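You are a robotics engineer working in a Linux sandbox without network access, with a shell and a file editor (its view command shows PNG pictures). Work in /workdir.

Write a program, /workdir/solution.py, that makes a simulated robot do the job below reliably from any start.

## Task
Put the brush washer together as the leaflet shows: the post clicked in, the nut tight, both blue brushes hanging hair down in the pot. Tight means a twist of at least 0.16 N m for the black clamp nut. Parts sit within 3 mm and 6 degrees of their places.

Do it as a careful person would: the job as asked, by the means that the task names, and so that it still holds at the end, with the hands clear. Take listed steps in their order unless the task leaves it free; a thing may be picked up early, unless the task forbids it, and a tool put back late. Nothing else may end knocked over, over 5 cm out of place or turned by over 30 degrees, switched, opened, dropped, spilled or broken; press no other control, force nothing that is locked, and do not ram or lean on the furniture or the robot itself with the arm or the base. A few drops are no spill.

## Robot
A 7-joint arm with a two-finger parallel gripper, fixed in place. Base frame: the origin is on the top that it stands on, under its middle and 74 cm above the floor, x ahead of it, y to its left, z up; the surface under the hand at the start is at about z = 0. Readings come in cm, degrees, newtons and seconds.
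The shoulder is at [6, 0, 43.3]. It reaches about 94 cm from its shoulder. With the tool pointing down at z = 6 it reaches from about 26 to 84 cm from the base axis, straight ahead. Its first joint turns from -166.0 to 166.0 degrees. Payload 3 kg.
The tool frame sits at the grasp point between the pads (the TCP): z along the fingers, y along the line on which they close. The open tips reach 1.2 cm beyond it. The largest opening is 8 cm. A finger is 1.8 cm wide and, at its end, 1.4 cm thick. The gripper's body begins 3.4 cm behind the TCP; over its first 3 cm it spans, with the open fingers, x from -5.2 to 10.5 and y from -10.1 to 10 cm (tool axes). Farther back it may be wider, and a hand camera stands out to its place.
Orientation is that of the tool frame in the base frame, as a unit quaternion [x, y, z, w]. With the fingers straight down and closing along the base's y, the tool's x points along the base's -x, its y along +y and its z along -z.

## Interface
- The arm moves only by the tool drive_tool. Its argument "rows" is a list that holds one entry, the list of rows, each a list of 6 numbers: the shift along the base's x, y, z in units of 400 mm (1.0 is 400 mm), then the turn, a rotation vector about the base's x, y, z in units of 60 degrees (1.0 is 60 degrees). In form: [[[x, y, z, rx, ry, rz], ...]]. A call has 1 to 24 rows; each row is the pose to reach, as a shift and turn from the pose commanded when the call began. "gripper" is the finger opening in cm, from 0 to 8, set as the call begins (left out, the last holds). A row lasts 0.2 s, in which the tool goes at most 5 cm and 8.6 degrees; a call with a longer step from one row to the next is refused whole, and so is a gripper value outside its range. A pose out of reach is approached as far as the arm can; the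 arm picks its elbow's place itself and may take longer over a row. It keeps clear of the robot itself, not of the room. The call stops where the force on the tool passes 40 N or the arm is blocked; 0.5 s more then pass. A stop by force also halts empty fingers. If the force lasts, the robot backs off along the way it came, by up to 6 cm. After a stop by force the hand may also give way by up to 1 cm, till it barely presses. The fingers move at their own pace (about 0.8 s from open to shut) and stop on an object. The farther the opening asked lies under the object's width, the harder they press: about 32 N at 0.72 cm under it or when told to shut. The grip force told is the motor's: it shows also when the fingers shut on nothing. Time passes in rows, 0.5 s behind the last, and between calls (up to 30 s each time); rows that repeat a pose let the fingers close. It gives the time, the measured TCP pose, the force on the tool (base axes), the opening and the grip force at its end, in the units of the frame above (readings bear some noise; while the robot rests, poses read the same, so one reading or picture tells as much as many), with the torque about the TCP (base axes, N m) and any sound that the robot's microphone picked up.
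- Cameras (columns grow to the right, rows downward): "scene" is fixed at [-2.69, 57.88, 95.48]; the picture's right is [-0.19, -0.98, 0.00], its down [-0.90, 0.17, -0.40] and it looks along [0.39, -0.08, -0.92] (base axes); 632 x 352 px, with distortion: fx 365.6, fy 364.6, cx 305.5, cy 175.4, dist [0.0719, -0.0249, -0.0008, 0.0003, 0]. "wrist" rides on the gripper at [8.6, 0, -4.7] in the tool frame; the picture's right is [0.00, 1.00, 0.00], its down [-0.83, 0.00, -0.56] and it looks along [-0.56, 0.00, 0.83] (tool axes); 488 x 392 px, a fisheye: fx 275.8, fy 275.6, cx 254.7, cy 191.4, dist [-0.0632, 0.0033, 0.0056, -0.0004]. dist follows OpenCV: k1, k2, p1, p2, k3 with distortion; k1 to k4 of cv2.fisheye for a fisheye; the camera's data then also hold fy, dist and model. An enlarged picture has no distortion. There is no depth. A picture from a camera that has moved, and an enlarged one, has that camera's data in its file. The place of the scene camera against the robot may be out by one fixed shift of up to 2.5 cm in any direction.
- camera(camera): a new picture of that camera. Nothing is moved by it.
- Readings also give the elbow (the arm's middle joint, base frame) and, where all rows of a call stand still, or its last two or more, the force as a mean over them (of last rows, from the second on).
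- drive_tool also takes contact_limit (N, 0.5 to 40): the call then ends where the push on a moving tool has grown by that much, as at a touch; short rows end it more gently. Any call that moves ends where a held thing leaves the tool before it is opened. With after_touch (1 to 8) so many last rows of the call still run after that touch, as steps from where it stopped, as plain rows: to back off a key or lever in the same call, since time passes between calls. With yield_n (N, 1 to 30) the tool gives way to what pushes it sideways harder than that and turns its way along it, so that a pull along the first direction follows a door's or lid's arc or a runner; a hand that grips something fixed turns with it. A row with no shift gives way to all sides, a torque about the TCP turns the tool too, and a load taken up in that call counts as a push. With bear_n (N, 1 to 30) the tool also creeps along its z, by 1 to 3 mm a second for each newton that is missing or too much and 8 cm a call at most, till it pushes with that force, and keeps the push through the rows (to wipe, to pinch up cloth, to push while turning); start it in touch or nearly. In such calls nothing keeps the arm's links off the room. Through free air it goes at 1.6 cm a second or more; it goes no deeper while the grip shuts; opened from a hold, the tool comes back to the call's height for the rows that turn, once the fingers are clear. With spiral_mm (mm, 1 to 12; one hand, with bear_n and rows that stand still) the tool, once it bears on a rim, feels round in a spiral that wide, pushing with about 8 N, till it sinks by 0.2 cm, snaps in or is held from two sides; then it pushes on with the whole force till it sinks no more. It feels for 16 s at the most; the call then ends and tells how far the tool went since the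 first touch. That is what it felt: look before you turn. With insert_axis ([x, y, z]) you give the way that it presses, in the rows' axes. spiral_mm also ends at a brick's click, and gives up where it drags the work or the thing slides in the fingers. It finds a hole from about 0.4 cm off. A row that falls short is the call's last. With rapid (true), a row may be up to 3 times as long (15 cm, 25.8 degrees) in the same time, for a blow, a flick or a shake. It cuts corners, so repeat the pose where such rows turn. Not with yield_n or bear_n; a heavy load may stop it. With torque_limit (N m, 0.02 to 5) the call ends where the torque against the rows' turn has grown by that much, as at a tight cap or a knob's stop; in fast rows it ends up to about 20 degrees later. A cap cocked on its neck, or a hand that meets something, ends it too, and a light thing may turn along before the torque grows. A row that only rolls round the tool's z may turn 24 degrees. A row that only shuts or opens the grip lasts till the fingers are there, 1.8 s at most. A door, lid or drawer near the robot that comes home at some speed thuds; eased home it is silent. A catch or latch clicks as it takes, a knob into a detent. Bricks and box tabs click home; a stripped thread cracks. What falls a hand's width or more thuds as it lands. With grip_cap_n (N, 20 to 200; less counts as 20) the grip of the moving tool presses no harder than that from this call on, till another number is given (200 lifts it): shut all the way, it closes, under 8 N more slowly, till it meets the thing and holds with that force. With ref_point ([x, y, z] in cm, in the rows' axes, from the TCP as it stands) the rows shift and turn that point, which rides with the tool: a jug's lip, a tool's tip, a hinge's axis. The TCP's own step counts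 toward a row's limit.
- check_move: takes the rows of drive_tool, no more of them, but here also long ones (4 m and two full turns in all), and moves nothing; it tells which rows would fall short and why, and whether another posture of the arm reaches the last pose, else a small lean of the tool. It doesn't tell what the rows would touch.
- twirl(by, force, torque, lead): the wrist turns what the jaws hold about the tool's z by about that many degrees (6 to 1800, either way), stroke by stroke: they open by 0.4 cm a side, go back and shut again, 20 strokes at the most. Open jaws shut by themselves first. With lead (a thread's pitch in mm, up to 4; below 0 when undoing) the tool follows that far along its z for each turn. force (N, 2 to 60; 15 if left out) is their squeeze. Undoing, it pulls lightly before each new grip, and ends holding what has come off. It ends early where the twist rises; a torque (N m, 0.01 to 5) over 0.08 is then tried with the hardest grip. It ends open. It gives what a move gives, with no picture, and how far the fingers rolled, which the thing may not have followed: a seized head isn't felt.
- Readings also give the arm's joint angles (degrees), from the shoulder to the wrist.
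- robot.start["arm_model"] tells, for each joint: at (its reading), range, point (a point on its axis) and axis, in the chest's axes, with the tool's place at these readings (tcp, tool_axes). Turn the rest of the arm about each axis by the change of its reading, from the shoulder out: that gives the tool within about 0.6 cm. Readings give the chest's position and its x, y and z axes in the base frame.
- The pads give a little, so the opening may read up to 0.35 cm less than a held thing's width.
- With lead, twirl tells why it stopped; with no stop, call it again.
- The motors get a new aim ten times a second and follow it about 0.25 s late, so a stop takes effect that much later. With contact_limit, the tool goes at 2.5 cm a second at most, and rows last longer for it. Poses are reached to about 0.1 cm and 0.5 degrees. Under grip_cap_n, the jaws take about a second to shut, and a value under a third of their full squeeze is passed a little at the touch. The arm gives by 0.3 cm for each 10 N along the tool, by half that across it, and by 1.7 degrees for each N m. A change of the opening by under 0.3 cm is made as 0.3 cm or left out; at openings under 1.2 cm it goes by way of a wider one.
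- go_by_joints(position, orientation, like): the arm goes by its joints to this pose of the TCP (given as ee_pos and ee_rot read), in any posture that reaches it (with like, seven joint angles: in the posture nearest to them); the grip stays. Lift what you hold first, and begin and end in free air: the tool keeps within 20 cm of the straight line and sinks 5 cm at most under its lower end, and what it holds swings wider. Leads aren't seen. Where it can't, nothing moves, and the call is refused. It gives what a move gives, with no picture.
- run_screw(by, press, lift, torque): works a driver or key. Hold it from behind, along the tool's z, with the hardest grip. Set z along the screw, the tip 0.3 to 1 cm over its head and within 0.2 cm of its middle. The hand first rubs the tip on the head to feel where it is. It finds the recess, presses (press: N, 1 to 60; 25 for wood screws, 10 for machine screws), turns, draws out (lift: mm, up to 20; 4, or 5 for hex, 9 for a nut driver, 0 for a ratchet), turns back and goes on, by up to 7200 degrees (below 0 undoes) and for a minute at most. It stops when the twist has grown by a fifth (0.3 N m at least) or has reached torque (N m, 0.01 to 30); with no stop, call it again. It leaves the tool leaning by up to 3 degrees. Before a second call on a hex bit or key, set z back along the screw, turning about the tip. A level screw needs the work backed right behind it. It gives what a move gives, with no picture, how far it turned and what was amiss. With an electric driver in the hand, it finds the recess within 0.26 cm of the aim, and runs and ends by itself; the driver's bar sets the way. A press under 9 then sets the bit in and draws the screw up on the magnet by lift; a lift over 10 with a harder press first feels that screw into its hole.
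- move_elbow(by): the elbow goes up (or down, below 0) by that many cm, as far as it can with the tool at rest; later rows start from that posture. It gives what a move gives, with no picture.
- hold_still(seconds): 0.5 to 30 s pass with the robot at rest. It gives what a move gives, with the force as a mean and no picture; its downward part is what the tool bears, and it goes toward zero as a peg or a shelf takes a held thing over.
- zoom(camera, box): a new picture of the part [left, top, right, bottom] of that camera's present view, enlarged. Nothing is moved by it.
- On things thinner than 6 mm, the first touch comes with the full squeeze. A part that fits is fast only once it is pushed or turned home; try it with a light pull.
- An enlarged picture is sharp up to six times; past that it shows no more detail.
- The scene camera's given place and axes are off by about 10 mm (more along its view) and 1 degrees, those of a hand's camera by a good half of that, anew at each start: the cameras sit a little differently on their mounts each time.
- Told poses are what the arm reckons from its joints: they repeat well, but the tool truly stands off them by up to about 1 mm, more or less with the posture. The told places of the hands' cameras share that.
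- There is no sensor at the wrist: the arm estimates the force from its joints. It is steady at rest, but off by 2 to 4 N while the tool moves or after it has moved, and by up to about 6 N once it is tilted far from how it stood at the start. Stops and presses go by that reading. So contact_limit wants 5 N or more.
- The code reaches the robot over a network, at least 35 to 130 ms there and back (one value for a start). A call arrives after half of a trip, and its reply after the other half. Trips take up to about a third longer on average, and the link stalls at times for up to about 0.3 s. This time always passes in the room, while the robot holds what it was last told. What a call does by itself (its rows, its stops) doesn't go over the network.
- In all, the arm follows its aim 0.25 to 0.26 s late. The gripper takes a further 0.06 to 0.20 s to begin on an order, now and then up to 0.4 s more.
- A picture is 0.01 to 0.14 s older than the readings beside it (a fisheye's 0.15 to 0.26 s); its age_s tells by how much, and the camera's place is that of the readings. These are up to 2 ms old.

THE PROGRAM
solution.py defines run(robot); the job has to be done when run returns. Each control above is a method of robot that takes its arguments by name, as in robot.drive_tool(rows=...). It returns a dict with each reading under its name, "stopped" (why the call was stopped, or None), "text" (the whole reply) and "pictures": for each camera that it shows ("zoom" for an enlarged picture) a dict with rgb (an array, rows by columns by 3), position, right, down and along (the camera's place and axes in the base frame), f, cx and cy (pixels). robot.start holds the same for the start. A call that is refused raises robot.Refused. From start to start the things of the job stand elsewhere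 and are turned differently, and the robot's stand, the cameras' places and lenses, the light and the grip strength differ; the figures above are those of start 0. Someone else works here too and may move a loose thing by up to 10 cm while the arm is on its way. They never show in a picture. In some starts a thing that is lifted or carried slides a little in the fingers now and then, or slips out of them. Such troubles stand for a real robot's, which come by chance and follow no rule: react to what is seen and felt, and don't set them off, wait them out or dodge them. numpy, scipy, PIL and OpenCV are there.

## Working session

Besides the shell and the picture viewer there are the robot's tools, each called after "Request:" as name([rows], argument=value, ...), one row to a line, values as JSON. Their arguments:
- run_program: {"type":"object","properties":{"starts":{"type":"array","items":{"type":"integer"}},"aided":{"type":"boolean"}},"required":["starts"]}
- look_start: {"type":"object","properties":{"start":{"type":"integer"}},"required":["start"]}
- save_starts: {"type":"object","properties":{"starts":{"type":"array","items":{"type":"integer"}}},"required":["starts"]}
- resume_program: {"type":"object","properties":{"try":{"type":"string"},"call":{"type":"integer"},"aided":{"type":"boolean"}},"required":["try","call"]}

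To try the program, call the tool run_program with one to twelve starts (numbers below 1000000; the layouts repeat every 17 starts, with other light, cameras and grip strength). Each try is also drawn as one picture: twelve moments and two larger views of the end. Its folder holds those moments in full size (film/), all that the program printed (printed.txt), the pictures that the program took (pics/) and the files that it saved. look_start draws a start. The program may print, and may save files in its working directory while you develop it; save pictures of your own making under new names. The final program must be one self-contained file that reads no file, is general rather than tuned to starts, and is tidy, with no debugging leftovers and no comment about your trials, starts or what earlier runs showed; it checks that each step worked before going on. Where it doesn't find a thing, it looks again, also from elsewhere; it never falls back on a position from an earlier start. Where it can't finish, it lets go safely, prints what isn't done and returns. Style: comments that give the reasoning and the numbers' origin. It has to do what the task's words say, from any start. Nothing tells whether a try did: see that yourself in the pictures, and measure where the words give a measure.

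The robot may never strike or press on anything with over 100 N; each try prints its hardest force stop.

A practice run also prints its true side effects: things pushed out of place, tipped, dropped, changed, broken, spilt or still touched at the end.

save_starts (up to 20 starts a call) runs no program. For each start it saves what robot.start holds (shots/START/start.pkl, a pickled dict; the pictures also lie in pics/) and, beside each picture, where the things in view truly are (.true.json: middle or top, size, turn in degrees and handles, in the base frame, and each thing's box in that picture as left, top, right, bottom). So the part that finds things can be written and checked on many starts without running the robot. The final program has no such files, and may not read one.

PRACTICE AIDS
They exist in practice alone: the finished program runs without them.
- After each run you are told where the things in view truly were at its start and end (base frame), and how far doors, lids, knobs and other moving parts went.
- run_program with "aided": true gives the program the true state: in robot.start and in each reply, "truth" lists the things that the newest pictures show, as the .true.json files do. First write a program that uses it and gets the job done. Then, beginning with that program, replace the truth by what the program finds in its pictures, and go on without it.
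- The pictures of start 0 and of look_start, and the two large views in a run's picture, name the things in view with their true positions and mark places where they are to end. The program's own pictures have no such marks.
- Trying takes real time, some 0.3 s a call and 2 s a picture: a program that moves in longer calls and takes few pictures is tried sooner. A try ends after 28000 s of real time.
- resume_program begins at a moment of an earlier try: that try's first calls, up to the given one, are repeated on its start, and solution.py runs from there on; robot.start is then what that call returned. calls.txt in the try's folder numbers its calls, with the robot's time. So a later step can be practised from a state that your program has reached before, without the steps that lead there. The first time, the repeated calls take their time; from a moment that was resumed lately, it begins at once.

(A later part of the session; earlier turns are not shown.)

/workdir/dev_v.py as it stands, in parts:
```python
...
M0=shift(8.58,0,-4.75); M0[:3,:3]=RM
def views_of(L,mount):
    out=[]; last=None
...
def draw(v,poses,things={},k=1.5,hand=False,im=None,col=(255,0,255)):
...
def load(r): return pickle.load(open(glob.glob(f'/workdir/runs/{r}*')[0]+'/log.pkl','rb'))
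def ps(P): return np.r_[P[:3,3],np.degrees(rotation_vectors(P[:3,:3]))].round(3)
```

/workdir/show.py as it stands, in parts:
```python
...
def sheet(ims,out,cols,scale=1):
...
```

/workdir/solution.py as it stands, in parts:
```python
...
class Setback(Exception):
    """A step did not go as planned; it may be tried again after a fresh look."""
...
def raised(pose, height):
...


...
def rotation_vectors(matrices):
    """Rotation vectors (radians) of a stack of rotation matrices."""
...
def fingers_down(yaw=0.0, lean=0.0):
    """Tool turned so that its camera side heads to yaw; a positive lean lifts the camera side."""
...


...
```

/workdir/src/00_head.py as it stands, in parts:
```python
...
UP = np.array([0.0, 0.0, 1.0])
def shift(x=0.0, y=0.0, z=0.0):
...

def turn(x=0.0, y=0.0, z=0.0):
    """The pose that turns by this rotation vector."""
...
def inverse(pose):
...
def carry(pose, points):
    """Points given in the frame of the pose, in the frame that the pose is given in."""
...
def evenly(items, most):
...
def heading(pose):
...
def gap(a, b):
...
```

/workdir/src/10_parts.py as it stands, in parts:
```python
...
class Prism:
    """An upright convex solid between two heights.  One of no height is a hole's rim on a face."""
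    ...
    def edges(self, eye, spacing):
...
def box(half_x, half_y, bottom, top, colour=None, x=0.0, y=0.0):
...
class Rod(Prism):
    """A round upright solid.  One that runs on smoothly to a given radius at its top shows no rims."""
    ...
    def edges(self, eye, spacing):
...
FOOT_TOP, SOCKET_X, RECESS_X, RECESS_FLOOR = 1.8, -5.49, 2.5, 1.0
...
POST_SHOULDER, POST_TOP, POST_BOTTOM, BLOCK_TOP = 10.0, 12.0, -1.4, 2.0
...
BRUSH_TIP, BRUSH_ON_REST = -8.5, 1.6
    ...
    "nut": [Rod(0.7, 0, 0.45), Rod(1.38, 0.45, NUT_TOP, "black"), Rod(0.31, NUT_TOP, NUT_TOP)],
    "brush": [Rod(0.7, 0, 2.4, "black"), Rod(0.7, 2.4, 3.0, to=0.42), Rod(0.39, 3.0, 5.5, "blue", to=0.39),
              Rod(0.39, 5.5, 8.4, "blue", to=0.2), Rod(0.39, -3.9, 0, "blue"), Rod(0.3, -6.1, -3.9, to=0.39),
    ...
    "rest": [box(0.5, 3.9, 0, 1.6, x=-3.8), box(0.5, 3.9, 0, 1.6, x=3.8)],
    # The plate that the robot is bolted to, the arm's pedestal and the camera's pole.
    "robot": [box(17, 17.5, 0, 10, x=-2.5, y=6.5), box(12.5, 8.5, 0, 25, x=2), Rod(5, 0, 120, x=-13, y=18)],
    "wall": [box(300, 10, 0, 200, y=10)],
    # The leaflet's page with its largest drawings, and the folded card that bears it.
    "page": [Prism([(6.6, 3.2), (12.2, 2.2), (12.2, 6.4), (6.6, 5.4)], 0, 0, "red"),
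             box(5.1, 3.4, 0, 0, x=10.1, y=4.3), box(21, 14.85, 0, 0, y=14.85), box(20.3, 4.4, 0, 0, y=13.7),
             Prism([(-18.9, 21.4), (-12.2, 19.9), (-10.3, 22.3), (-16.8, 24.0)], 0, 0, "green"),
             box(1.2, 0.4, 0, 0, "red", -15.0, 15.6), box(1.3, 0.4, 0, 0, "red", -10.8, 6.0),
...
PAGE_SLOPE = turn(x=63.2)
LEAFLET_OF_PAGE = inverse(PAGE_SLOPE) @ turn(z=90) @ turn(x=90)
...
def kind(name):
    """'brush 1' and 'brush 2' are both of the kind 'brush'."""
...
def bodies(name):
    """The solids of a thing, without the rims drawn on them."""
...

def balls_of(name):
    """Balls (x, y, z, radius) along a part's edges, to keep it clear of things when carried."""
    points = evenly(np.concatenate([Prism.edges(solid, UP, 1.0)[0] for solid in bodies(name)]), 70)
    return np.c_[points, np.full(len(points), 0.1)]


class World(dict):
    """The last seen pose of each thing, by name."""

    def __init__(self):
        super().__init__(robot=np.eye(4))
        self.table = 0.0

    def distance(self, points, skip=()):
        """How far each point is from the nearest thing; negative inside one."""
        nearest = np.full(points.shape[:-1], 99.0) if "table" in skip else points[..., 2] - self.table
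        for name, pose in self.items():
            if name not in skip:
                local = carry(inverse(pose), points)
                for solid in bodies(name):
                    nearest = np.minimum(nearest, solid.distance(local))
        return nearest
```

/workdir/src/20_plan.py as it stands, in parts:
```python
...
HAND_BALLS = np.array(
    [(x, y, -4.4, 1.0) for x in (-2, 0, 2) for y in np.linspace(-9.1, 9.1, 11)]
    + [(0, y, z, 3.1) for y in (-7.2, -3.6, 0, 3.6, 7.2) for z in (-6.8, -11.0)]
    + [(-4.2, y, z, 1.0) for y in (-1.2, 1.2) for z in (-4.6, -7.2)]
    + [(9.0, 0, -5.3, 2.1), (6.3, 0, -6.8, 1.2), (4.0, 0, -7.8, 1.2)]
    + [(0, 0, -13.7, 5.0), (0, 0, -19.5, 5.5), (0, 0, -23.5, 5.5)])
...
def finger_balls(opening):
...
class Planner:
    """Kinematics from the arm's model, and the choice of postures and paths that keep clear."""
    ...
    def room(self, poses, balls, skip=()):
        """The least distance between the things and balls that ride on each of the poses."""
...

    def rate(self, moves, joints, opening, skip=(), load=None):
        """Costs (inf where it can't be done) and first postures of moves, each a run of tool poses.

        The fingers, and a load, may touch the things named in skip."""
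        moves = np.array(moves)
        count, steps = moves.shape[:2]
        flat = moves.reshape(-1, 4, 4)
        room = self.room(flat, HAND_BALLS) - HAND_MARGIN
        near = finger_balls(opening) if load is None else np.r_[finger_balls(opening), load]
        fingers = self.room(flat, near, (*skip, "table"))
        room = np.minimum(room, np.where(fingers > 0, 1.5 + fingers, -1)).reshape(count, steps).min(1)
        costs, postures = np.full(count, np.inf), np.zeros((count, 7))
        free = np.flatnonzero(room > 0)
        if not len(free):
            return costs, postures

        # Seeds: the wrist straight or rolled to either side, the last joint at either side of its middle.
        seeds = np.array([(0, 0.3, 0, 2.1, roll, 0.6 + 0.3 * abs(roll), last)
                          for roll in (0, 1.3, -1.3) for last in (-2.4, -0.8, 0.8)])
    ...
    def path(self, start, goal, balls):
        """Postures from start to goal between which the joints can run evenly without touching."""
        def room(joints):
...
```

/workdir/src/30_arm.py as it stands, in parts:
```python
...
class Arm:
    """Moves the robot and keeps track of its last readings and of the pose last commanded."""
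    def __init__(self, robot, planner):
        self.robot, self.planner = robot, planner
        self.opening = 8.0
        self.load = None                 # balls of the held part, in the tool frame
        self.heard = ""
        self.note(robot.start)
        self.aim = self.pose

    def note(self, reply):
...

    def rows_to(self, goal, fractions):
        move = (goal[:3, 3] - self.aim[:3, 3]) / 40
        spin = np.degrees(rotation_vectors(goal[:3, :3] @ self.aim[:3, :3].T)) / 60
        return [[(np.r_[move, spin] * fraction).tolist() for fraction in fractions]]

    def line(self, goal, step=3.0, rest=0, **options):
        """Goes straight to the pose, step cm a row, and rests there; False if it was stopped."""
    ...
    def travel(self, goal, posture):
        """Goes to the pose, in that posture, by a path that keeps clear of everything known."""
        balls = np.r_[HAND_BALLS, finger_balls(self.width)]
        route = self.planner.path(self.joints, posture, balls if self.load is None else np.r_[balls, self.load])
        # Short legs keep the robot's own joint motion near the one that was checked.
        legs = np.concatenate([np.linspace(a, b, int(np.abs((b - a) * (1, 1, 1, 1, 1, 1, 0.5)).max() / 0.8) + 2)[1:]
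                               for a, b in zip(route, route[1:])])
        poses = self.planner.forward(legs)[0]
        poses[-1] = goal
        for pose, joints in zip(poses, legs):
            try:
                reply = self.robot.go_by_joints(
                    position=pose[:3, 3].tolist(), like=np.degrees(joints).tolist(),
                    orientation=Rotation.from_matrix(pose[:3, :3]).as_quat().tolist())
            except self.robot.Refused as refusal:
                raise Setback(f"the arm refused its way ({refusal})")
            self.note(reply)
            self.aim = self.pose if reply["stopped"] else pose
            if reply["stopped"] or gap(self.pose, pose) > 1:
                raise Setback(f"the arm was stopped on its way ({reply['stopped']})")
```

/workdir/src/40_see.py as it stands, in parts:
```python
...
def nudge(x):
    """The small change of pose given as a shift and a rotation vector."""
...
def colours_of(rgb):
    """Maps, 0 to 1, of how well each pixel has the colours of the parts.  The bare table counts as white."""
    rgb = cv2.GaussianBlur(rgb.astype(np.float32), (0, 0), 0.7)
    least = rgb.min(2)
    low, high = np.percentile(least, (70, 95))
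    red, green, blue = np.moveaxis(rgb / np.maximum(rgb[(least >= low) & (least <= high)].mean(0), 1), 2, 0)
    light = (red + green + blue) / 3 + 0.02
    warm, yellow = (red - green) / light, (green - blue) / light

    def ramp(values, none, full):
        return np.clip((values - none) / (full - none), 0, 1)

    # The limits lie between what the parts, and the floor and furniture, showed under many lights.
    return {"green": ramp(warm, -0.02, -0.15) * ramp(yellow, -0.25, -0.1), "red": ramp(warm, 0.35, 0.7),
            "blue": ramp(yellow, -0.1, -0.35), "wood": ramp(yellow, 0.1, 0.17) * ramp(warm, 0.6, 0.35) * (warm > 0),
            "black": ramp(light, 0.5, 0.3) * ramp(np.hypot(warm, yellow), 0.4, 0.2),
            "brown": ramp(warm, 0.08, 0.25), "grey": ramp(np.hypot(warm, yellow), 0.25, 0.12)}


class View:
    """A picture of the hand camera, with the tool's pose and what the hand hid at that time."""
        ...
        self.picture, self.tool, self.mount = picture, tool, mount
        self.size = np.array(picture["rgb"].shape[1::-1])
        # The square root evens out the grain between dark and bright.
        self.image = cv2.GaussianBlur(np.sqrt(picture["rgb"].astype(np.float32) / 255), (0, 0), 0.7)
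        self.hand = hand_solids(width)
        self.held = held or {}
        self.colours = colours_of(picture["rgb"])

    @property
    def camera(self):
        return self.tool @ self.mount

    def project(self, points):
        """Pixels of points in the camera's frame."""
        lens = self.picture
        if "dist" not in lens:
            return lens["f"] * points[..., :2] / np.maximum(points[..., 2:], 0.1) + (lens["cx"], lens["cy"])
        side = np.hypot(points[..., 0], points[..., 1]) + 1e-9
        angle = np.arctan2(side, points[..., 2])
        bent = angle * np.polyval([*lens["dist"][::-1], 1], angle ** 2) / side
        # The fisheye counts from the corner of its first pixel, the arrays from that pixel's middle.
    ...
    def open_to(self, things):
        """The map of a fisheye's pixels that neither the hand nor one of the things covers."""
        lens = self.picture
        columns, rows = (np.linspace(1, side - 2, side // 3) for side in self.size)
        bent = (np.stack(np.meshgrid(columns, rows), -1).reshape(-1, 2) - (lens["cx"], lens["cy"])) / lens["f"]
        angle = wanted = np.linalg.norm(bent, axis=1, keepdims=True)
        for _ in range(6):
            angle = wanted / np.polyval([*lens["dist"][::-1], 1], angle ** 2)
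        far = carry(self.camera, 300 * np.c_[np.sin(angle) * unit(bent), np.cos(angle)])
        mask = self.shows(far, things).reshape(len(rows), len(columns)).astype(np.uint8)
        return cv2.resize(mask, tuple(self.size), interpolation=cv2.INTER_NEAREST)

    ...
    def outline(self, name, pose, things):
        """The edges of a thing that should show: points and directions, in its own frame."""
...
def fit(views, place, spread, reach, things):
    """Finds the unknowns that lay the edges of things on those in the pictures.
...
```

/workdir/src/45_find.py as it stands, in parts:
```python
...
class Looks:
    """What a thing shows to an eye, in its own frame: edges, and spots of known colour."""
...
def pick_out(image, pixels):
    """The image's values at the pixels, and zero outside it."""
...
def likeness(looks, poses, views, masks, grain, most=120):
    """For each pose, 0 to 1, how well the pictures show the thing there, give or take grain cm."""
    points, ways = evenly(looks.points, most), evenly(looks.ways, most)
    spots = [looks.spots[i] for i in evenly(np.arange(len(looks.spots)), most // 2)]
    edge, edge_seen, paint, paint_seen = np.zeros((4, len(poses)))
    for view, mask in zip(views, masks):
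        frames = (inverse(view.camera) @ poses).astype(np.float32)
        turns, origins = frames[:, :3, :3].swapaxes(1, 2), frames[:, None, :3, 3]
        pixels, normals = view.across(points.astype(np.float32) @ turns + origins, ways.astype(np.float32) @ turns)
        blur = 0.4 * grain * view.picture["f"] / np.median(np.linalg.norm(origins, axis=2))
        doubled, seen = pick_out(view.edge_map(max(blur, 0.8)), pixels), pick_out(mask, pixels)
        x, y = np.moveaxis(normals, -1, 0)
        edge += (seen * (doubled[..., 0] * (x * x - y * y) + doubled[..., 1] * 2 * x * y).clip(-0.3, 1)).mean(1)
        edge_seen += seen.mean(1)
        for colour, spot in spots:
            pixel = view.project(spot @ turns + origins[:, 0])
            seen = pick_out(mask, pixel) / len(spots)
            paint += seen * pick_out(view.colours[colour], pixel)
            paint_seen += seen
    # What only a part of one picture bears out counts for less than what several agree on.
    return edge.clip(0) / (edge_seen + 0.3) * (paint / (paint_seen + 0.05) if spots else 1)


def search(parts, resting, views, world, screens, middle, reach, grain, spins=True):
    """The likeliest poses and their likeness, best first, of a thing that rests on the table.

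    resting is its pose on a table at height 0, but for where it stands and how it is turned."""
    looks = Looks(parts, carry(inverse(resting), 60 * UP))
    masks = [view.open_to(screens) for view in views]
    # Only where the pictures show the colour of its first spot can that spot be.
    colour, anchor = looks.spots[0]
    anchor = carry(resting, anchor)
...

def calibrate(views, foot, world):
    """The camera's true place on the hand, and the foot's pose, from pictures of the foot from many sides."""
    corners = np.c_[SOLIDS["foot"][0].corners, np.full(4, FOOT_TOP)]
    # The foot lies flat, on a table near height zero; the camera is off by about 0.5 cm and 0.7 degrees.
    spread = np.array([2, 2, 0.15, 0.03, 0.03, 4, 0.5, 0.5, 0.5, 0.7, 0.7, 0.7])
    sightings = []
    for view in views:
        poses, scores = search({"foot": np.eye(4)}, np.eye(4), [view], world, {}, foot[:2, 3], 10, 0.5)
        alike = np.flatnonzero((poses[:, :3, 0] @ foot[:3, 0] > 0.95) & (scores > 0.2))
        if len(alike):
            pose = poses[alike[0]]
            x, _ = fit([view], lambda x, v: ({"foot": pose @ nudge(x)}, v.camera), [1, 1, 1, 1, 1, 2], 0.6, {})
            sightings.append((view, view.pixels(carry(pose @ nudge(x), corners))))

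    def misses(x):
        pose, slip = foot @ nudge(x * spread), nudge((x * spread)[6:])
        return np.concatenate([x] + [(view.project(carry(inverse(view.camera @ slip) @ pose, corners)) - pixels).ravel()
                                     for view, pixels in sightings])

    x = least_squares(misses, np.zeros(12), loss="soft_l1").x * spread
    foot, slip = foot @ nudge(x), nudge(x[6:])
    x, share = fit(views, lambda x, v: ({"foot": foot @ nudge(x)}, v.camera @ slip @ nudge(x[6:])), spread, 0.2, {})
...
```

View /workdir/tmp/a.png

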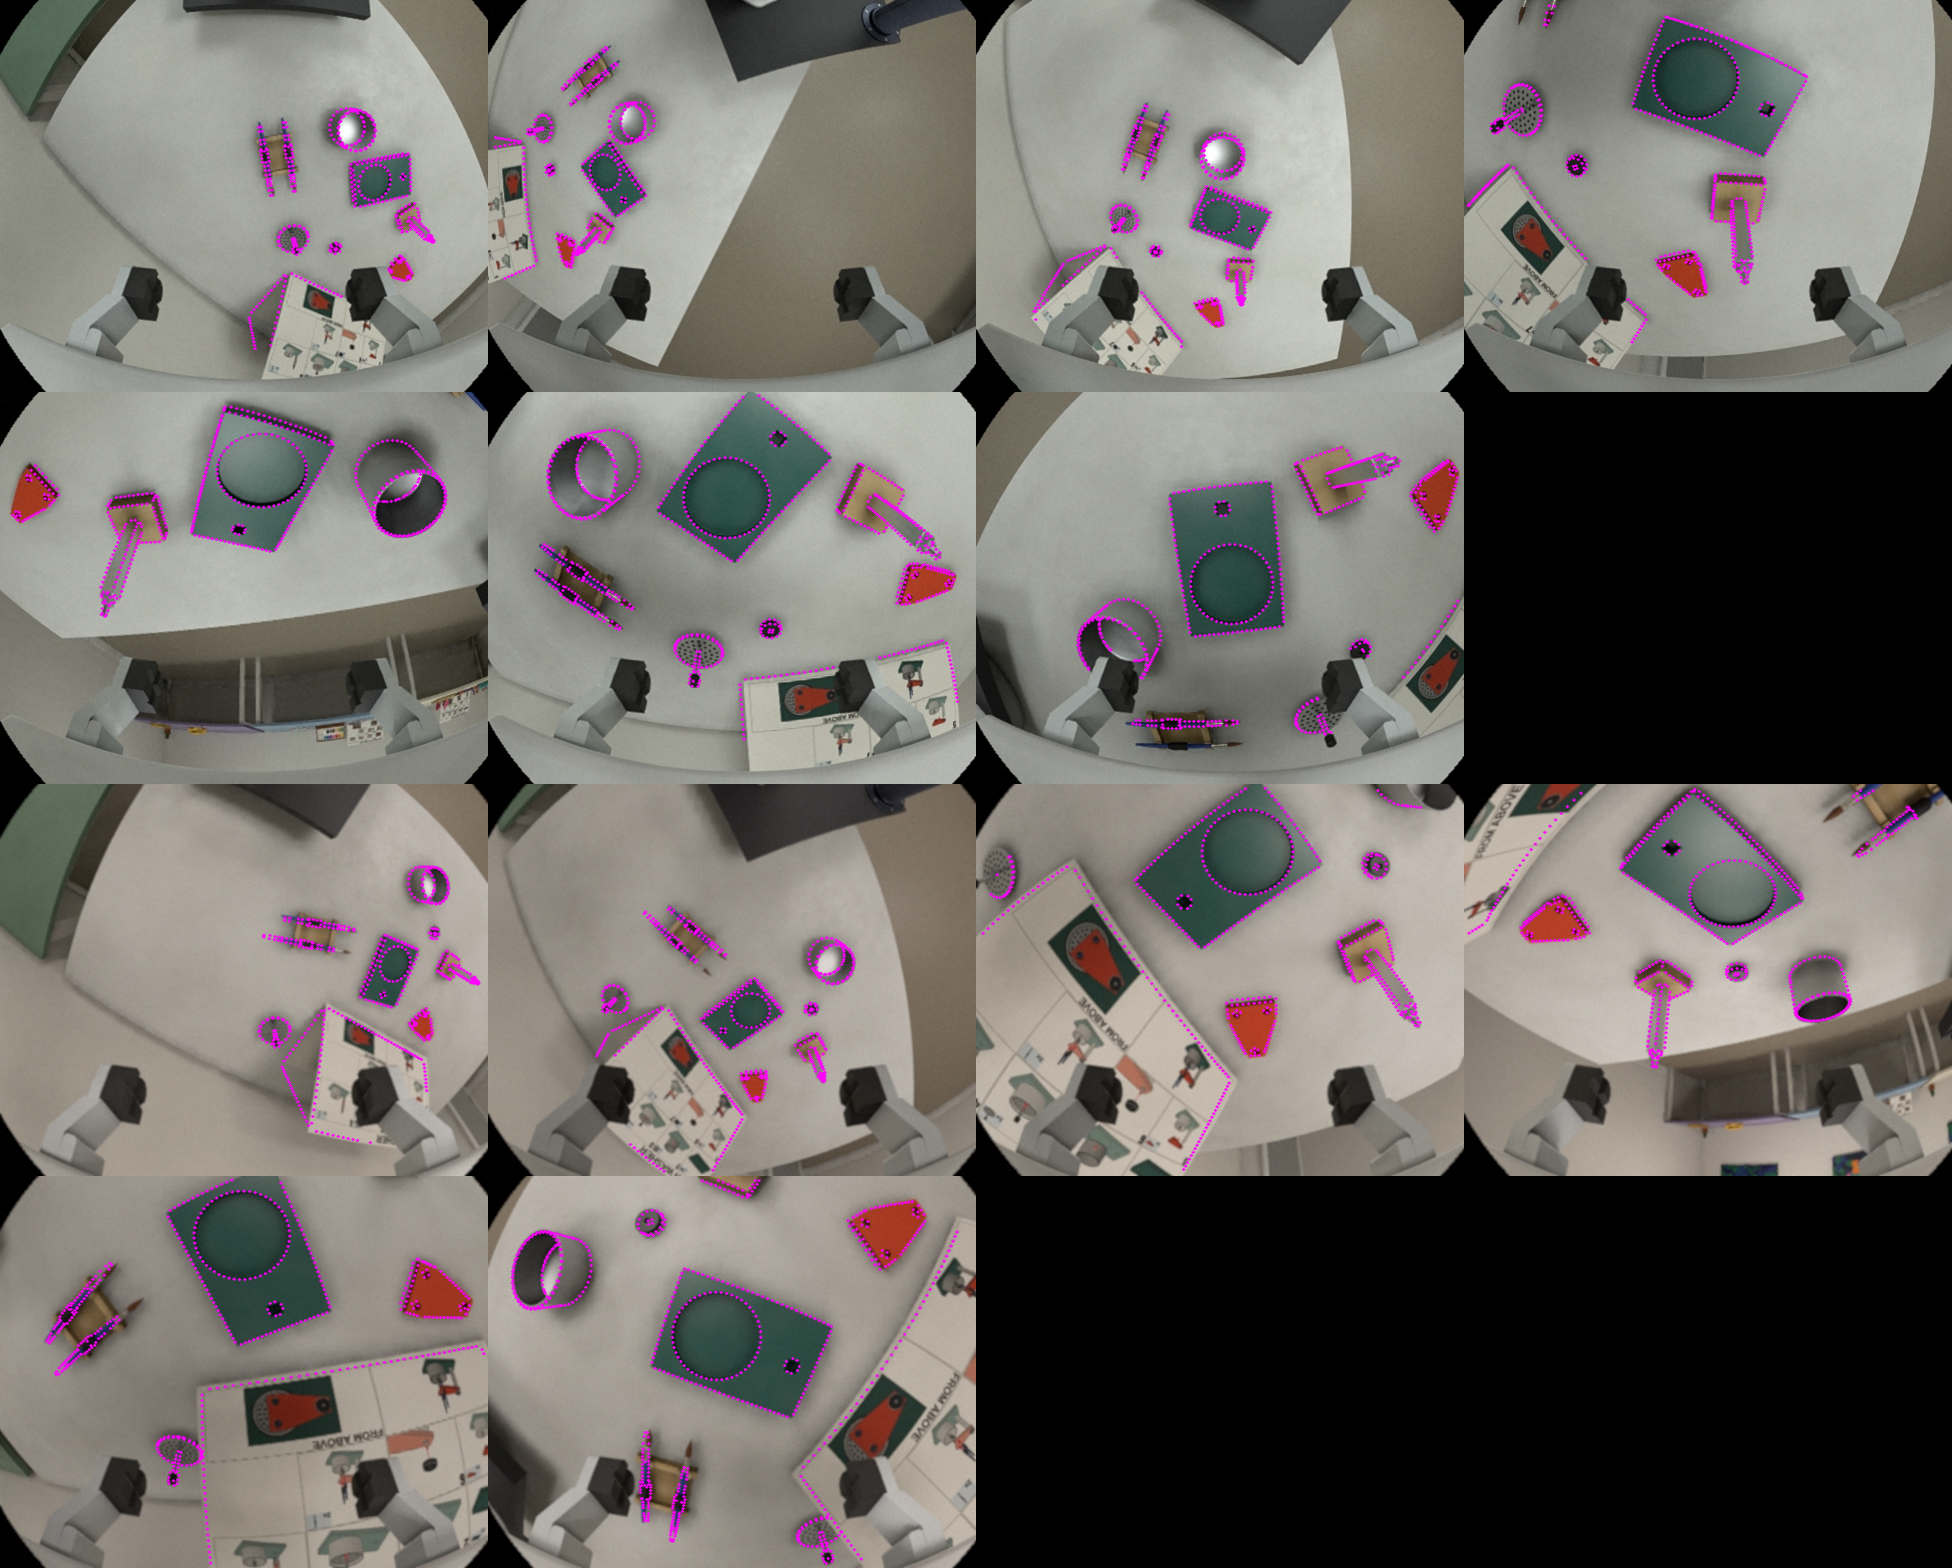

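```bash
cd /workdir && python3 - <<'E'
s=open('src/10_parts.py').read()
a=s.index('    "brush": ['); b=s.index('    # The plate that')
s=s[:a]+'''    "brush": [Rod(0.39, -3.9, 0, "blue"), Rod(0.7, 0, 2.4, "black"), Rod(0.7, 2.4, 3.0, to=0.42),
              Rod(0.39, 3.0, 5.5, "blue", to=0.39), Rod(0.39, 5.5, 8.4, "blue", to=0.2), Rod(0.3, -6.1, -3.9, to=0.39),
              Rod(0.37, -6.75, -6.1, "brown", to=0.3), Rod(0.03, BRUSH_TIP, -6.75, "brown", to=0.37)],
    "rest": [box(3.9, 4.3, 0, 0.4), box(3.9, 0.5, 0, 1.3, y=-3.8), box(3.9, 0.5, 0, 1.3, y=3.8)],
'''+s[b:]
s=s.replace('''    "wall": [box(300, 10, 0, 200, y=10)],
''','''    "wall": [box(300, 10, 0, 200, y=10)],
    "skirting": [box(70, 0.1, 0, 0)],
    # Until the parts are found, anything as tall as the post in its block may stand anywhere.
    "unknown": [box(200, 200, 0, BLOCK_TOP + POST_TOP)],
''')
open('src/10_parts.py','w').write(s)
s=open('src/40_see.py').read()
s=s.replace('ramp(light, 0.5, 0.3)','ramp(light, 0.6, 0.35)')
open('src/40_see.py','w').write(s)
s=open('src/45_find.py').read()
a=s.index('def search'); b=s.index('def calibrate')
s=s[:a]+'''def polish(looks, poses, views, masks, grain, spread, axes=np.eye(3)):
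    """The likeliest pose, and its likeness, in an ever finer random search round the given ones.

    spread tells how far to search along and about each of the axes."""
    random = np.random.default_rng(0)
    for scale in (1, 0.4, 0.16):
        poses = np.resize(poses[:100], (1500, 4, 4))
        moves = random.normal(size=(1500, 6)) * spread * scale
        moves[:100] = 0
        poses[:, :3, 3] += moves[:, :3] @ axes.T
        poses[:, :3, :3] = Rotation.from_rotvec(moves[:, 3:] @ axes.T, degrees=True).as_matrix() @ poses[:, :3, :3]
        scores = likeness(looks, poses, views, masks, grain * np.sqrt(scale))
        poses = poses[np.argsort(-scores)]
    return poses[0], scores.max()


def search(parts, resting, views, world, screens, middle, reach, grain=0.5, spins=True):
    """The likeliest pose, and its likeness, of a thing on the table within reach of a middle.

    resting is its pose on a table at height 0, but for where it stands and how it is turned."""
    looks = Looks(parts, carry(inverse(resting), 60 * UP))
    masks = [view.open_to(screens) for view in views]
    # Only where the pictures show the colour of its first spot can that spot be.
    colour, anchor = looks.spots[0]
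    anchor = carry(resting, anchor)
    steps = np.arange(-reach, reach + grain, grain)
    places = np.stack(np.meshgrid(middle[0] + steps, middle[1] + steps, anchor[2] + world.table), -1).reshape(-1, 3)
    seen, painted = np.zeros((2, len(places)))
    for view, mask in zip(views, masks):
        pixels = view.pixels(places)
        seen += pick_out(mask, pixels)
        painted += pick_out(mask * view.colours[colour], pixels)
    places = places[painted > 0.3 * np.maximum(seen, 1)]
    if not len(places):
        return None, 0.0
    radius = np.linalg.norm((carry(resting, looks.points) - anchor)[:, :2], axis=1).mean()
    yaws = np.linspace(0, 360, int(2 * np.pi * radius / grain) if spins else 1, endpoint=False)
    turned = np.array([turn(z=yaw) @ shift(*-anchor) @ resting for yaw in yaws])
    places = evenly(places, 200000 // len(yaws))
    poses = np.repeat(turned, len(places), 0)
    poses[:, :3, 3] += np.tile(places, (len(yaws), 1))
    poses = poses[np.argsort(-likeness(looks, poses, views, masks, grain, 16))[:2500]]
    poses = poses[np.argsort(-likeness(looks, poses, views, masks, grain))]
    return polish(looks, poses, views, masks, grain, np.array([0.6, 0.6, 0, 0, 0, 35 * spins / radius]) * grain)


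'''+s[b:]
s=s.replace('''        poses, scores = search({"foot": np.eye(4)}, np.eye(4), [view], world, {}, foot[:2, 3], 10, 0.5)
        alike = np.flatnonzero((poses[:, :3, 0] @ foot[:3, 0] > 0.95) & (scores > 0.2))
        if len(alike):
            pose = poses[alike[0]]
''','''        pose, score = search({"foot": np.eye(4)}, np.eye(4), [view], world, {}, foot[:2, 3], 12)
        if score > 0.25 and pose[:3, 0] @ foot[:3, 0] > 0.95:
''')
open('src/45_find.py','w').write(s)
E
cat > tmp/t4.py <<'E'
import sys; sys.path.insert(0,'.')
from dev_v import *
import time
LF={0:(55.1,71.1,-88),1:(54.6,66.7,-88),2:(-15.6,57.9,43),5:(87.1,32.8,-136),6:(-16.8,51.4,34),7:(14.5,44.6,-12),8:(52.6,63.1,-88)}
I=np.eye(4)
def err(P,T): return '' if T is None else '(%.1f %.1f %d)'%(*(P[:2,3]-T[:2,3]),(heading(P)-heading(T)+180)%360-180)
ims=[]
for k in map(int,sys.argv[1:]):
    log,T,W=load(f'007_start{k}'); mount=M0.copy(); V=views_of(log,mount); O=[v for v,l in zip(V,log) if l[0]=='over']; w=World(); t=time.time(); o=[k]
    P,S=search({'page':I},PAGE_SLOPE,O,w,{},(0,0),120,1.0); sc={'leaflet':P@LEAFLET_OF_PAGE}
    F,S=search({'foot':I},I,O,w,sc,(0,0),100,1.0)
    m,F,s=calibrate(V,F,w); mount[:]=m; sc['foot']=F; sc['robot']=I;w.table=F[2,3]; o.append('cal %.2f'%s)
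    P,S=search({'page':I},PAGE_SLOPE,V,w,{},(0,0),120,1.0); sc['leaflet']=P@LEAFLET_OF_PAGE
    o.append('page %.2f '%S+err(P,shift(*LF[k][:2])@turn(z=LF[k][2])@shift(0,-9.65) if k in LF else None))
    G=P@inverse(PAGE_SLOPE)
    Q,S=polish(Looks({'skirting':I},60*UP),[G@shift(y=31)],V,[v.open_to(sc) for v in V],1.5,np.array([0,6,0,0,0,8]),G[:3,:3]); o.append('wall %.2f %s'%(S,ps(inverse(G)@Q)[[1,5]].round()))
    for n,rest,sp in (('hanger',I,1),('block',I,1),('brush 1',shift(z=1.6)@turn(x=90),1),('brush 2',shift(z=1.6)@turn(x=90),1),('pot',I,0),('nut',I,0),('sieve',I,0)):
        P,S=search({n:I},rest,V,w,sc,F[:2,3],55,.5,sp); sc[n]=P
        if n=='block': sc['post']=P@shift(z=2)
        TT=W[n] if n[:5]!='brush' else min((W['brush 1'],W['brush 2']),key=lambda q:gap(q,P))
        o.append('%s %.2f %s'%(n,S,err(P,TT)))
        if n in('nut','sieve','pot'): o[-1]+=' /%.2f'%search({n:I},rest,V,w,sc,F[:2,3],55,.5,sp)[1]
    print(*o,round(time.time()-t),sep=' | ')
    ims.append(draw(O[0],{**{n:p for n,p in sc.items() if n!='robot'},'skirting':Q},k=1))
sheet(ims,'tmp/a.png',3)
E
python3 tmp/t4.py 0 1 2 3 4 5 6 7 8
```

```text
0 | cal 0.92 | page 0.50 (0.7 0.5 0) | wall 0.56 [27. -2.] | hanger 0.59 (0.0 0.2 0) | block 0.57 (-0.0 0.0 179) | brush 1 0.39 (0.1 -0.3 0) | brush 2 0.36 (0.1 -0.3 0) | pot 0.58 (0.0 -0.2 0) /0.26 | nut 0.67 (-0.1 0.1 0) /0.67 | sieve 0.48 (0.2 -0.1 0) /0.10 | 21
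1 | cal 0.91 | page 0.53 (0.8 0.1 0) | wall 0.47 [27. -2.] | hanger 0.61 (0.1 0.0 0) | block 0.57 (0.1 -0.0 -90) | brush 1 0.41 (0.1 -0.4 0) | brush 2 0.40 (0.1 -0.3 0) | pot 0.54 (-0.0 -0.1 0) /0.26 | nut 0.72 (0.2 0.1 0) /0.64 | sieve 0.54 (0.1 -0.2 0) /0.08 | 20
2 | cal 0.95 | page 0.52 (-0.7 0.8 0) | wall 0.56 [31.  1.] | hanger 0.71 (0.1 0.0 0) | block 0.54 (-0.0 -0.0 179) | brush 1 0.46 (0.1 0.2 0) | brush 2 0.44 (0.1 0.2 0) | pot 0.58 (0.1 0.1 0) /0.29 | nut 0.79 (0.0 0.0 0) /0.75 | sieve 0.54 (0.2 0.3 0) /0.48 | 20
3 | cal 0.95 | page 0.53  | wall 0.48 [ 27. -13.] | hanger 0.74 (0.0 -0.0 0) | block 0.59 (0.1 -0.1 179) | brush 1 0.40 (-0.0 -0.1 0) | brush 2 0.37 (-0.1 -0.2 0) | pot 0.57 (-0.1 -0.1 0) /0.31 | nut 0.72 (0.1 -0.1 0) /0.66 | sieve 0.42 (0.0 -0.2 0) /0.23 | 24
4 | cal 0.95 | page 0.51  | wall 0.54 [25.  3.] | hanger 0.68 (0.1 -0.0 0) | block 0.56 (-0.0 -0.1 179) | brush 1 0.41 (0.0 -0.2 0) | brush 2 0.38 (-0.2 -0.5 0) | pot 0.54 (0.0 -0.2 0) /0.35 | nut 0.65 (0.0 -0.1 0) /0.62 | sieve 0.54 (0.2 -0.0 0) /0.33 | 21
5 | cal 0.95 | page 0.48 (0.4 -0.3 0) | wall 0.57 [34.  1.] | hanger 0.79 (0.1 -0.0 0) | block 0.54 (0.0 0.0 179) | brush 1 0.44 (-0.1 -0.2 0) | brush 2 0.43 (-0.1 -0.1 0) | pot 0.63 (-0.0 0.0 0) /0.29 | nut 0.76 (0.1 -0.1 0) /0.61 | sieve 0.43 (-0.0 0.0 0) /0.17 | 24
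6 | cal 0.91 | page 0.47 (-0.6 0.5 0) | wall 0.47 [25. 10.] | hanger 0.74 (-0.1 -0.0 0) | block 0.51 (-0.1 -0.1 89) | brush 1 0.35 (0.2 0.2 0) | brush 2 0.30 (0.3 0.2 0) | pot 0.58 (-0.0 -0.0 0) /0.25 | nut 0.78 (-0.1 -0.0 0) /0.57 | sieve 0.48 (0.1 0.1 0) /0.58 | 19
7 | cal 0.92 | page 0.39 (-0.3 0.5 0) | wall 0.46 [38. 12.] | hanger 0.69 (-0.2 -0.2 0) | block 0.50 (-0.2 -0.1 0) | brush 1 0.30 (0.0 0.2 0) | brush 2 0.26 (0.1 0.3 0) | pot 0.53 (-0.3 0.1 0) /0.27 | nut 0.70 (-0.2 -0.1 0) /0.62 | sieve 0.51 (-0.2 0.0 0) /0.21 | 23
8 | cal 0.88 | page 0.44 (0.7 0.2 0) | wall 0.44 [29. -1.] | hanger 0.77 (0.1 0.1 0) | block 0.52 (0.1 0.1 89) | brush 1 0.39 (-0.0 -0.2 0) | brush 2 0.39 (0.0 -0.2 0) | pot 0.57 (-0.1 0.1 0) /0.21 | nut 0.46 (0.3 0.0 0) /0.46 | sieve 0.38 (0.0 -0.1 0) /0.36 | 19
```

View /workdir/tmp/a.png

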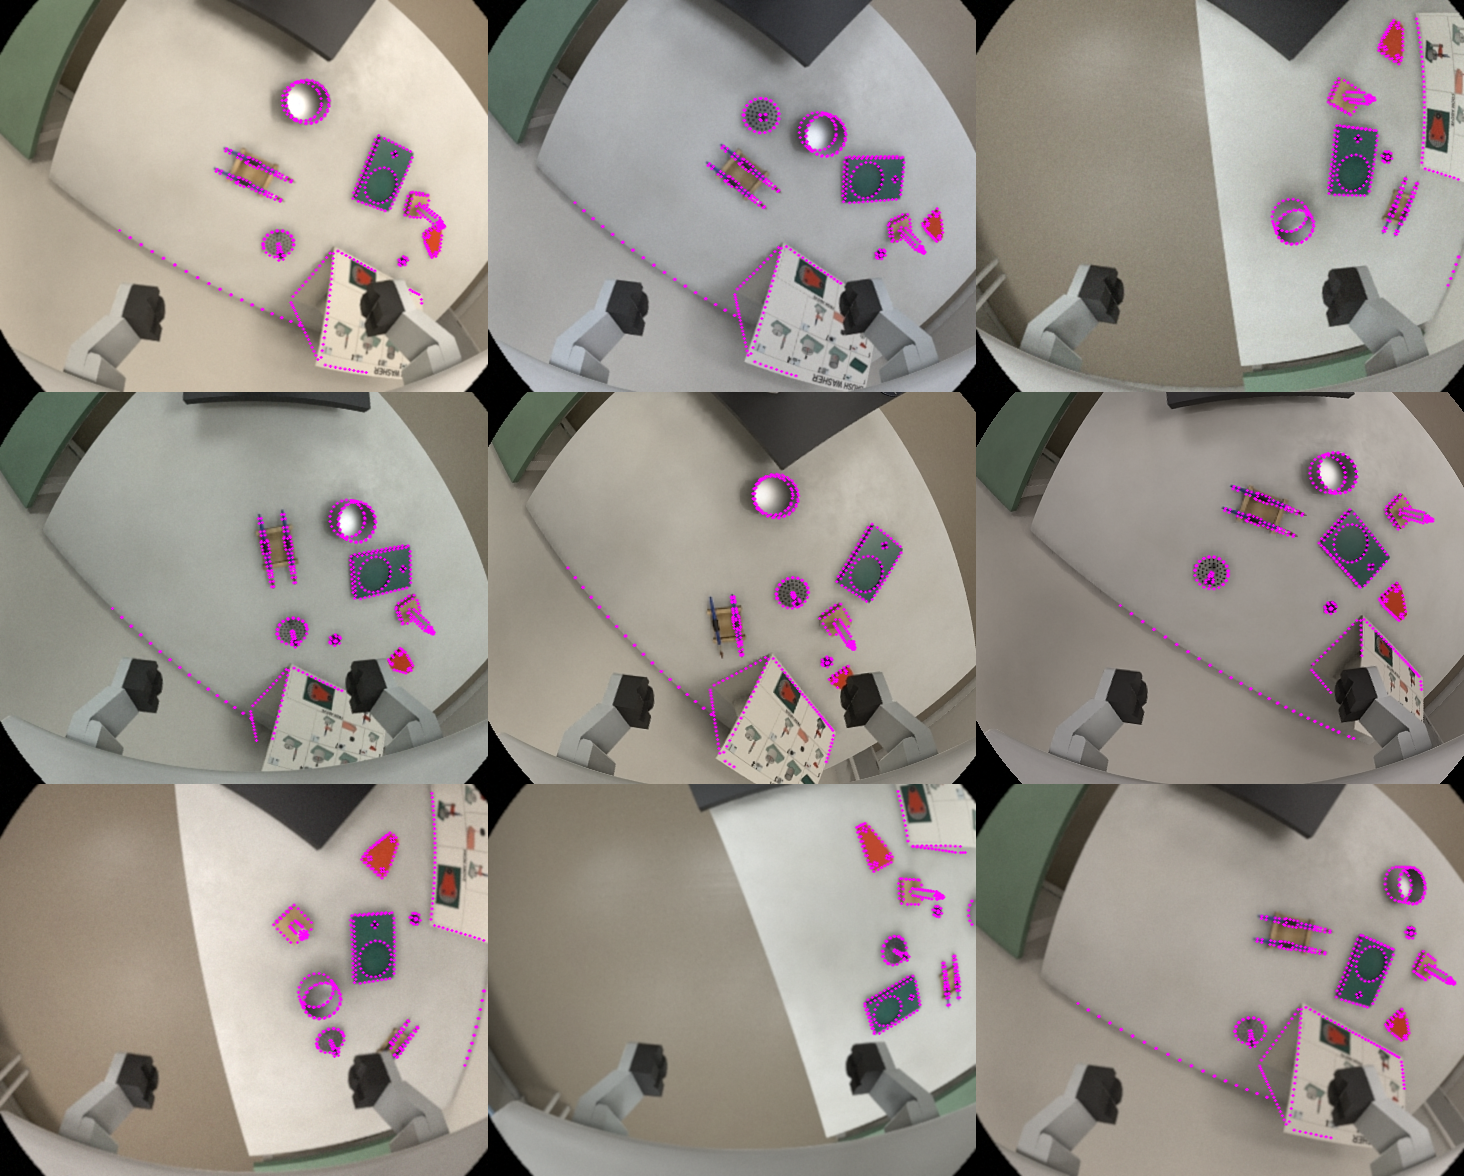

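```bash
cd /workdir && python3 - <<'E'
s=open('src/40_see.py').read()
s=s.replace('''        return cv2.resize(mask, tuple(self.size), interpolation=cv2.INTER_NEAREST)''','''        return cv2.erode(cv2.resize(mask, tuple(self.size), interpolation=cv2.INTER_NEAREST), np.ones((5, 5)))''')
open('src/40_see.py','w').write(s)
s=open('src/45_find.py').read()
s=s.replace('''    places = places[painted > 0.3 * np.maximum(seen, 1)]
''','''    places = places[painted > 0.3 * np.maximum(seen, 1)]
    places = places[world.distance(places, {"table", "unknown"} | (set(world) - set(screens))) > 0.4]
''')
s=s.replace('(paint / (paint_seen + 0.05) if spots else 1)','(paint / (paint_seen + 0.1) if spots else 1)')
open('src/45_find.py','w').write(s)
s=open('src/30_arm.py').read()
s=s.replace('''        self.load = None                 # balls of the held part, in the tool frame
''','''        self.held = {}                   # the held part's pose in the tool frame, by its name
''')
s=s.replace('''    def rows_to(self''','''    @property
    def load(self):
        return load_of(self.held)

    def rows_to(self''')
s=s.replace('''        balls = np.r_[HAND_BALLS, finger_balls(self.width)]
        route = self.planner.path(self.joints, posture, balls if self.load is None else np.r_[balls, self.load])
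''','''        route = self.planner.path(self.joints, posture, np.r_[HAND_BALLS, finger_balls(self.width), self.load])
''')
s+='''    def go(self, moves, skip=()):
        """Travels to the beginning of the best of the moves; tells which, or None if none can be made."""
        costs, postures = self.planner.rate(moves, self.joints, self.width, skip, self.load)
        if np.isinf(costs.min()):
            return None
        self.travel(moves[costs.argmin()][0], postures[costs.argmin()])
        return costs.argmin()


'''
s=s.replace('\n\n\n    def go(','\n\n    def go(')
open('src/30_arm.py','w').write(s)
s=open('src/20_plan.py').read()
s=s.replace('''        near = finger_balls(opening) if load is None else np.r_[finger_balls(opening), load]
        fingers = self.room(flat, near, (*skip, "table"))
''','''        fingers = self.room(flat, np.r_[finger_balls(opening), load], (*skip, "table"))
''').replace('skip=(), load=None):','skip=(), load=np.zeros((0, 4))):')
open('src/20_plan.py','w').write(s)
s=open('src/10_parts.py').read()
a=s.index('def balls_of'); b=s.index('class World')
s=s[:a]+'''def load_of(held):
    """Balls (x, y, z, radius) along the edges of a held part, to keep it clear of things."""
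    points = [carry(hold, Prism.edges(solid, UP, 1.0)[0]) for name, hold in held.items() for solid in bodies(name)]
    points = evenly(np.concatenate([np.zeros((0, 3)), *points]), 70)
    return np.c_[points, np.full(len(points), 0.1)]


'''+s[b:]
s=s.replace('''    def distance(self, points, skip=()):
        """How far each point is from the nearest thing''','''    def but(self, *names):
        """The things that may hide the named ones."""
        return {name: pose for name, pose in self.items() if name not in (*names, "unknown", "wall", "rest")}

    def distance(self, points, skip=()):
        """How far each point is from the nearest thing''')
open('src/10_parts.py','w').write(s)
E
cat > src/50_eye.py <<'E'
# ---------------------------------------------------------------- the hand camera

def camera_pose(picture):
    pose = shift(*picture["position"])
    pose[:3, :3] = Rotation.from_matrix(np.c_[picture["right"], picture["down"], picture["along"]]).as_matrix()
    return pose


class Eye:
    """Takes pictures with the hand camera and measures things in them."""

    def __init__(self, robot, arm):
        self.robot, self.arm = robot, arm
        self.told = inverse(arm.pose) @ camera_pose(robot.start["pictures"]["wrist"])
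        self.mount = self.told.copy()    # shared by all views, so that calibrating it corrects them all

    def look(self):
        # A picture is older than the readings, so the arm has to stand for a moment.
        self.arm.note(self.robot.hold_still(seconds=0.5))
        picture = self.robot.camera(camera="wrist")["pictures"]["wrist"]
        # The camera's axes are told with more digits than the tool's.
        tool = camera_pose(picture) @ inverse(self.told)
        tool[:3, 3] = self.arm.pose[:3, 3]
        return View(picture, tool, self.mount, self.arm.width, {n: tool @ hold for n, hold in self.arm.held.items()})

    def closer(self, view, parts, pose, things):
        """The view and, if the parts are small in it, an enlargement of them."""
        poses = {name: pose @ at for name, at in parts.items()}
        pixels = np.concatenate([view.pixels(carry(at, view.outline(name, at, {**things, **poses})[0]))
                                 for name, at in poses.items()])
        if len(pixels) < 10:
            return [view]
        # Past six times an enlargement shows no more detail.
        half = max(np.ptp(pixels, axis=0).max() / 2 + 10, view.size[0] / 12)
        if half > 0.42 * view.size[1]:
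            return [view]
        middle = np.clip((pixels.min(0) + pixels.max(0)) / 2, half, view.size - half)
        corners = np.r_[middle - half, middle + half].astype(int).tolist()
        picture = self.robot.zoom(camera="wrist", box=corners)["pictures"]["zoom"]
        return [view, View(picture, view.tool, self.mount, self.arm.width, view.held)]

    def facing(self, point, yaw, lean, distance, off=15.0):
        """The tool pose from which the point is that far away, off degrees from the fingers' direction."""
        sight = distance * np.array([-np.sin(np.radians(off)), 0, np.cos(np.radians(off))])
        return shift(*point) @ fingers_down(yaw, lean) @ shift(*-(self.mount[:3, 3] + sight))


def measure(views, parts, pose, spread, things, frame=None, reach=0.3):
    """The pose that fits the pictures best, and the share of its edges that they show.

    The spread is along and about the axes of the frame, or of the base if none is given."""
    frame = shift(*pose[:3, 3]) if frame is None else frame

    def moved(x):
        return frame @ nudge(x) @ inverse(frame) @ pose

    x, share = fit(views, lambda x, view: ({name: moved(x) @ at for name, at in parts.items()}, view.camera),
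                   spread, reach, things)
    return moved(x), share


E
cat > src/60_survey.py <<'E'
# ---------------------------------------------------------------- the survey

ITSELF = np.eye(4)
ROUND = ("pot", "sieve", "nut")
# How the parts are laid out at first, and the least likeness at which each counts as found.
LAID_OUT = {"hanger": (ITSELF, 0.35), "block": (ITSELF, 0.33), "brush": (shift(z=BRUSH_ON_REST) @ turn(x=90), 0.15),
            "pot": (ITSELF, 0.35), "nut": (ITSELF, 0.3), "sieve": (ITSELF, 0.2)}


class Survey:
    """Finds the things on the table from high up, and keeps the world up to date."""

    def __init__(self, arm, eye, world):
        self.arm, self.eye, self.world = arm, eye, world
        self.shoulder = arm.planner.shoulder
        self.mounted = {"foot": ITSELF}  # the assembled parts' poses in the foot's frame

    def azimuth(self, pose):
        x, y, _ = pose[:3, 3] - self.shoulder
        return np.degrees(np.arctan2(y, x))

    def overlook(self, azimuth):
        """A list of one view from high up and near the robot, or of none if the arm can't get there."""
        station = shift(*self.shoulder[:2], 50) @ turn(z=azimuth) @ shift(34) @ fingers_down(180, 15)
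        return [] if self.arm.go([[station]]) is None else [self.eye.look()]

    def set_foot(self, foot):
        self.world.update({name: foot @ at for name, at in self.mounted.items()})

    def begin(self):
        """Finds the foot, the leaflet and the wall, calibrates the camera, and then finds the parts."""
        arm, world = self.arm, self.world
        world["unknown"] = ITSELF
        if not arm.line(raised(arm.aim, max(45 - arm.aim[2, 3], 0))):
            raise Setback("the hand was stopped on its way up")
        views, ahead = [], self.azimuth(arm.pose)
        for offset in (0, 45, -45, 90, -90, 135, -135):
            views += self.overlook(ahead + offset)
            if self.find_foot(views, (0, 0), 100):
                break
        else:
            raise Setback("the foot was not found")
        ahead = self.azimuth(world["foot"])
        for offset in (30, -30, 0):
            views += self.overlook(ahead + offset)
        self.find_foot(views, (0, 0), 100)
        for offset in (60, -60, 90, -90):
            if self.find_leaflet(views):
                break
            views += self.overlook(ahead + offset)

        top = carry(world["foot"], FOOT_TOP * UP)
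        for yaw, lean, distance in ((180, 0, 23), (270, -15, 24), (90, 0, 27), (0, 15, 25), (180, -20, 26)):
            stations = [[self.eye.facing(top, ahead + yaw + more, lean, distance + back, max(15, lean + 10))]
                        for more in (0, -20, 20, -40) for back in (0, 5)]
            if arm.go(stations) is not None:
                views.append(self.eye.look())
        self.eye.mount[:], foot, share = calibrate(views, world["foot"], world)
        if share < 0.6:
            raise Setback("the camera could not be calibrated on the foot")
        world.table = foot[2, 3]
        self.set_foot(foot)
        self.find_leaflet(views)
        self.find_parts(views)

    def find_foot(self, views, middle, reach):
        screens = {name: self.world[name] for name in ("robot", "leaflet") if name in self.world}
        foot, score = search(self.mounted, ITSELF, views, self.world, screens, middle, reach, 1.0)
        if score > 0.3:
            self.set_foot(foot)
        return score > 0.3

    def find_leaflet(self, views):
        page, score = search({"page": ITSELF}, PAGE_SLOPE, views, self.world, {}, (0, 0), 130, 1.0)
        if score < 0.2:
            return False
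        self.world["leaflet"] = page @ LEAFLET_OF_PAGE
        # The wall stands a hand's width behind the leaflet and meets the table in a dark line.
        stand = page @ inverse(PAGE_SLOPE)
        masks = [view.open_to(self.world.but()) for view in views]
        wall, score = polish(Looks({"skirting": ITSELF}, 60 * UP), [stand @ shift(y=31)], views, masks, 1.5,
                             np.array([0, 6, 0, 0, 0, 8]), stand[:3, :3])
        self.world["wall"] = wall if score > 0.25 else stand @ shift(y=24)
        return True

    def find_parts(self, views):
        """Finds the parts that are not yet mounted; for missing ones it looks from further sides."""
        world = self.world
        loose = [name for name in ("hanger", "block", "brush 1", "brush 2", "pot", "nut", "sieve")
                 if name not in self.mounted]
        ahead = self.azimuth(world["foot"])
        for offsets in ((15, -15), (50, -50), ()):
            for name in loose + ["post"] * ("post" not in self.mounted):
                world.pop(name, None)
            # Each thing found hides its pixels from the searches that follow, so the plainest come first.
            for name in loose:
                resting, least = LAID_OUT[kind(name)]
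                pose, score = search({name: ITSELF}, resting, views, world, world.but(), world["foot"][:2, 3], 60,
                                     spins=name not in ROUND)
                if score > least:
                    world[name] = pose
                    if name == "block" and "post" not in self.mounted:
                        world["post"] = raised(pose, BLOCK_TOP)
            if all(name in world for name in loose):
                break
            for offset in offsets:
                views = views + self.overlook(ahead + offset)
        if "rest" not in world and "brush 1" in world and "brush 2" in world:
            middle = (world["brush 1"] + world["brush 2"])[:3] @ (0, 0, 0.3, 0.5)
            world["rest"] = shift(*middle[:2], world.table) @ turn(z=heading(world["brush 1"]))
        world.pop("unknown", None)


E
cat > dev_log.py <<'E'
# ---------------------------------------------------------------- development log
import pickle, time, traceback
LOG = []; TRUTH = []
def ps(P): return np.r_[P[:3,3],np.degrees(rotation_vectors(P[:3,:3]))].round(2).tolist()
class Tap:
    def __init__(s, r): s.r=r; s.start=r.start; s.Refused=r.Refused; s.n=0
    def __getattr__(s, k):
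        f=getattr(s.r,k)
        def g(**kw):
            o=f(**kw); s.n+=1
            if 'truth' in o: TRUTH.append((s.n,o['truth']))
            LOG.append(('call',s.n,k,{a:b for a,b in kw.items() if a!='rows'},{a:b for a,b in o.items() if a not in('pictures','truth')}))
            return o
        return g
VIEWS=[]
_vi=View.__init__
def _v(self,picture,tool,mount,width,held=None):
    _vi(self,picture,tool,mount,width,held); self.id=len(VIEWS); VIEWS.append((picture,tool,width,held)); LOG.append(('view',self.id))
View.__init__=_v
_me=measure
def measure(views,parts,pose,spread,things,frame=None,reach=0.3):
    o=_me(views,parts,pose,spread,things,frame,reach); LOG.append(('measure',[v.id for v in views],dict(parts),pose,np.array(spread),dict(things),frame,reach,o)); return o
_se=search
def search(parts,resting,views,world,screens,middle,reach,grain=0.5,spins=True):
    o=_se(parts,resting,views,world,screens,middle,reach,grain,spins); LOG.append(('search',[v.id for v in views],dict(parts),resting,dict(screens),middle,reach,grain,spins,o)); return o
def say(*a): LOG.append(('say',' '.join(str(x) for x in a)))
def dump(eye,world): pickle.dump(dict(log=LOG,views=VIEWS,truth=TRUTH,mount=eye.mount,told=eye.told,world=dict(world),table=world.table),open('log.pkl','wb'))
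E
cat > dev_run_survey.py <<'E'
def run(robot):
    robot=Tap(robot); world=World(); pl=Planner(robot.start,world); arm=Arm(robot,pl); eye=Eye(robot,arm); sv=Survey(arm,eye,world)
    try: sv.begin()
    except Exception: traceback.print_exc()
    dump(eye,world); print(sorted(world),len(VIEWS))
E
cat src/*.py dev_log.py dev_run_survey.py > solution.py; python3 -c "import solution"
```

```text
(no output)
```

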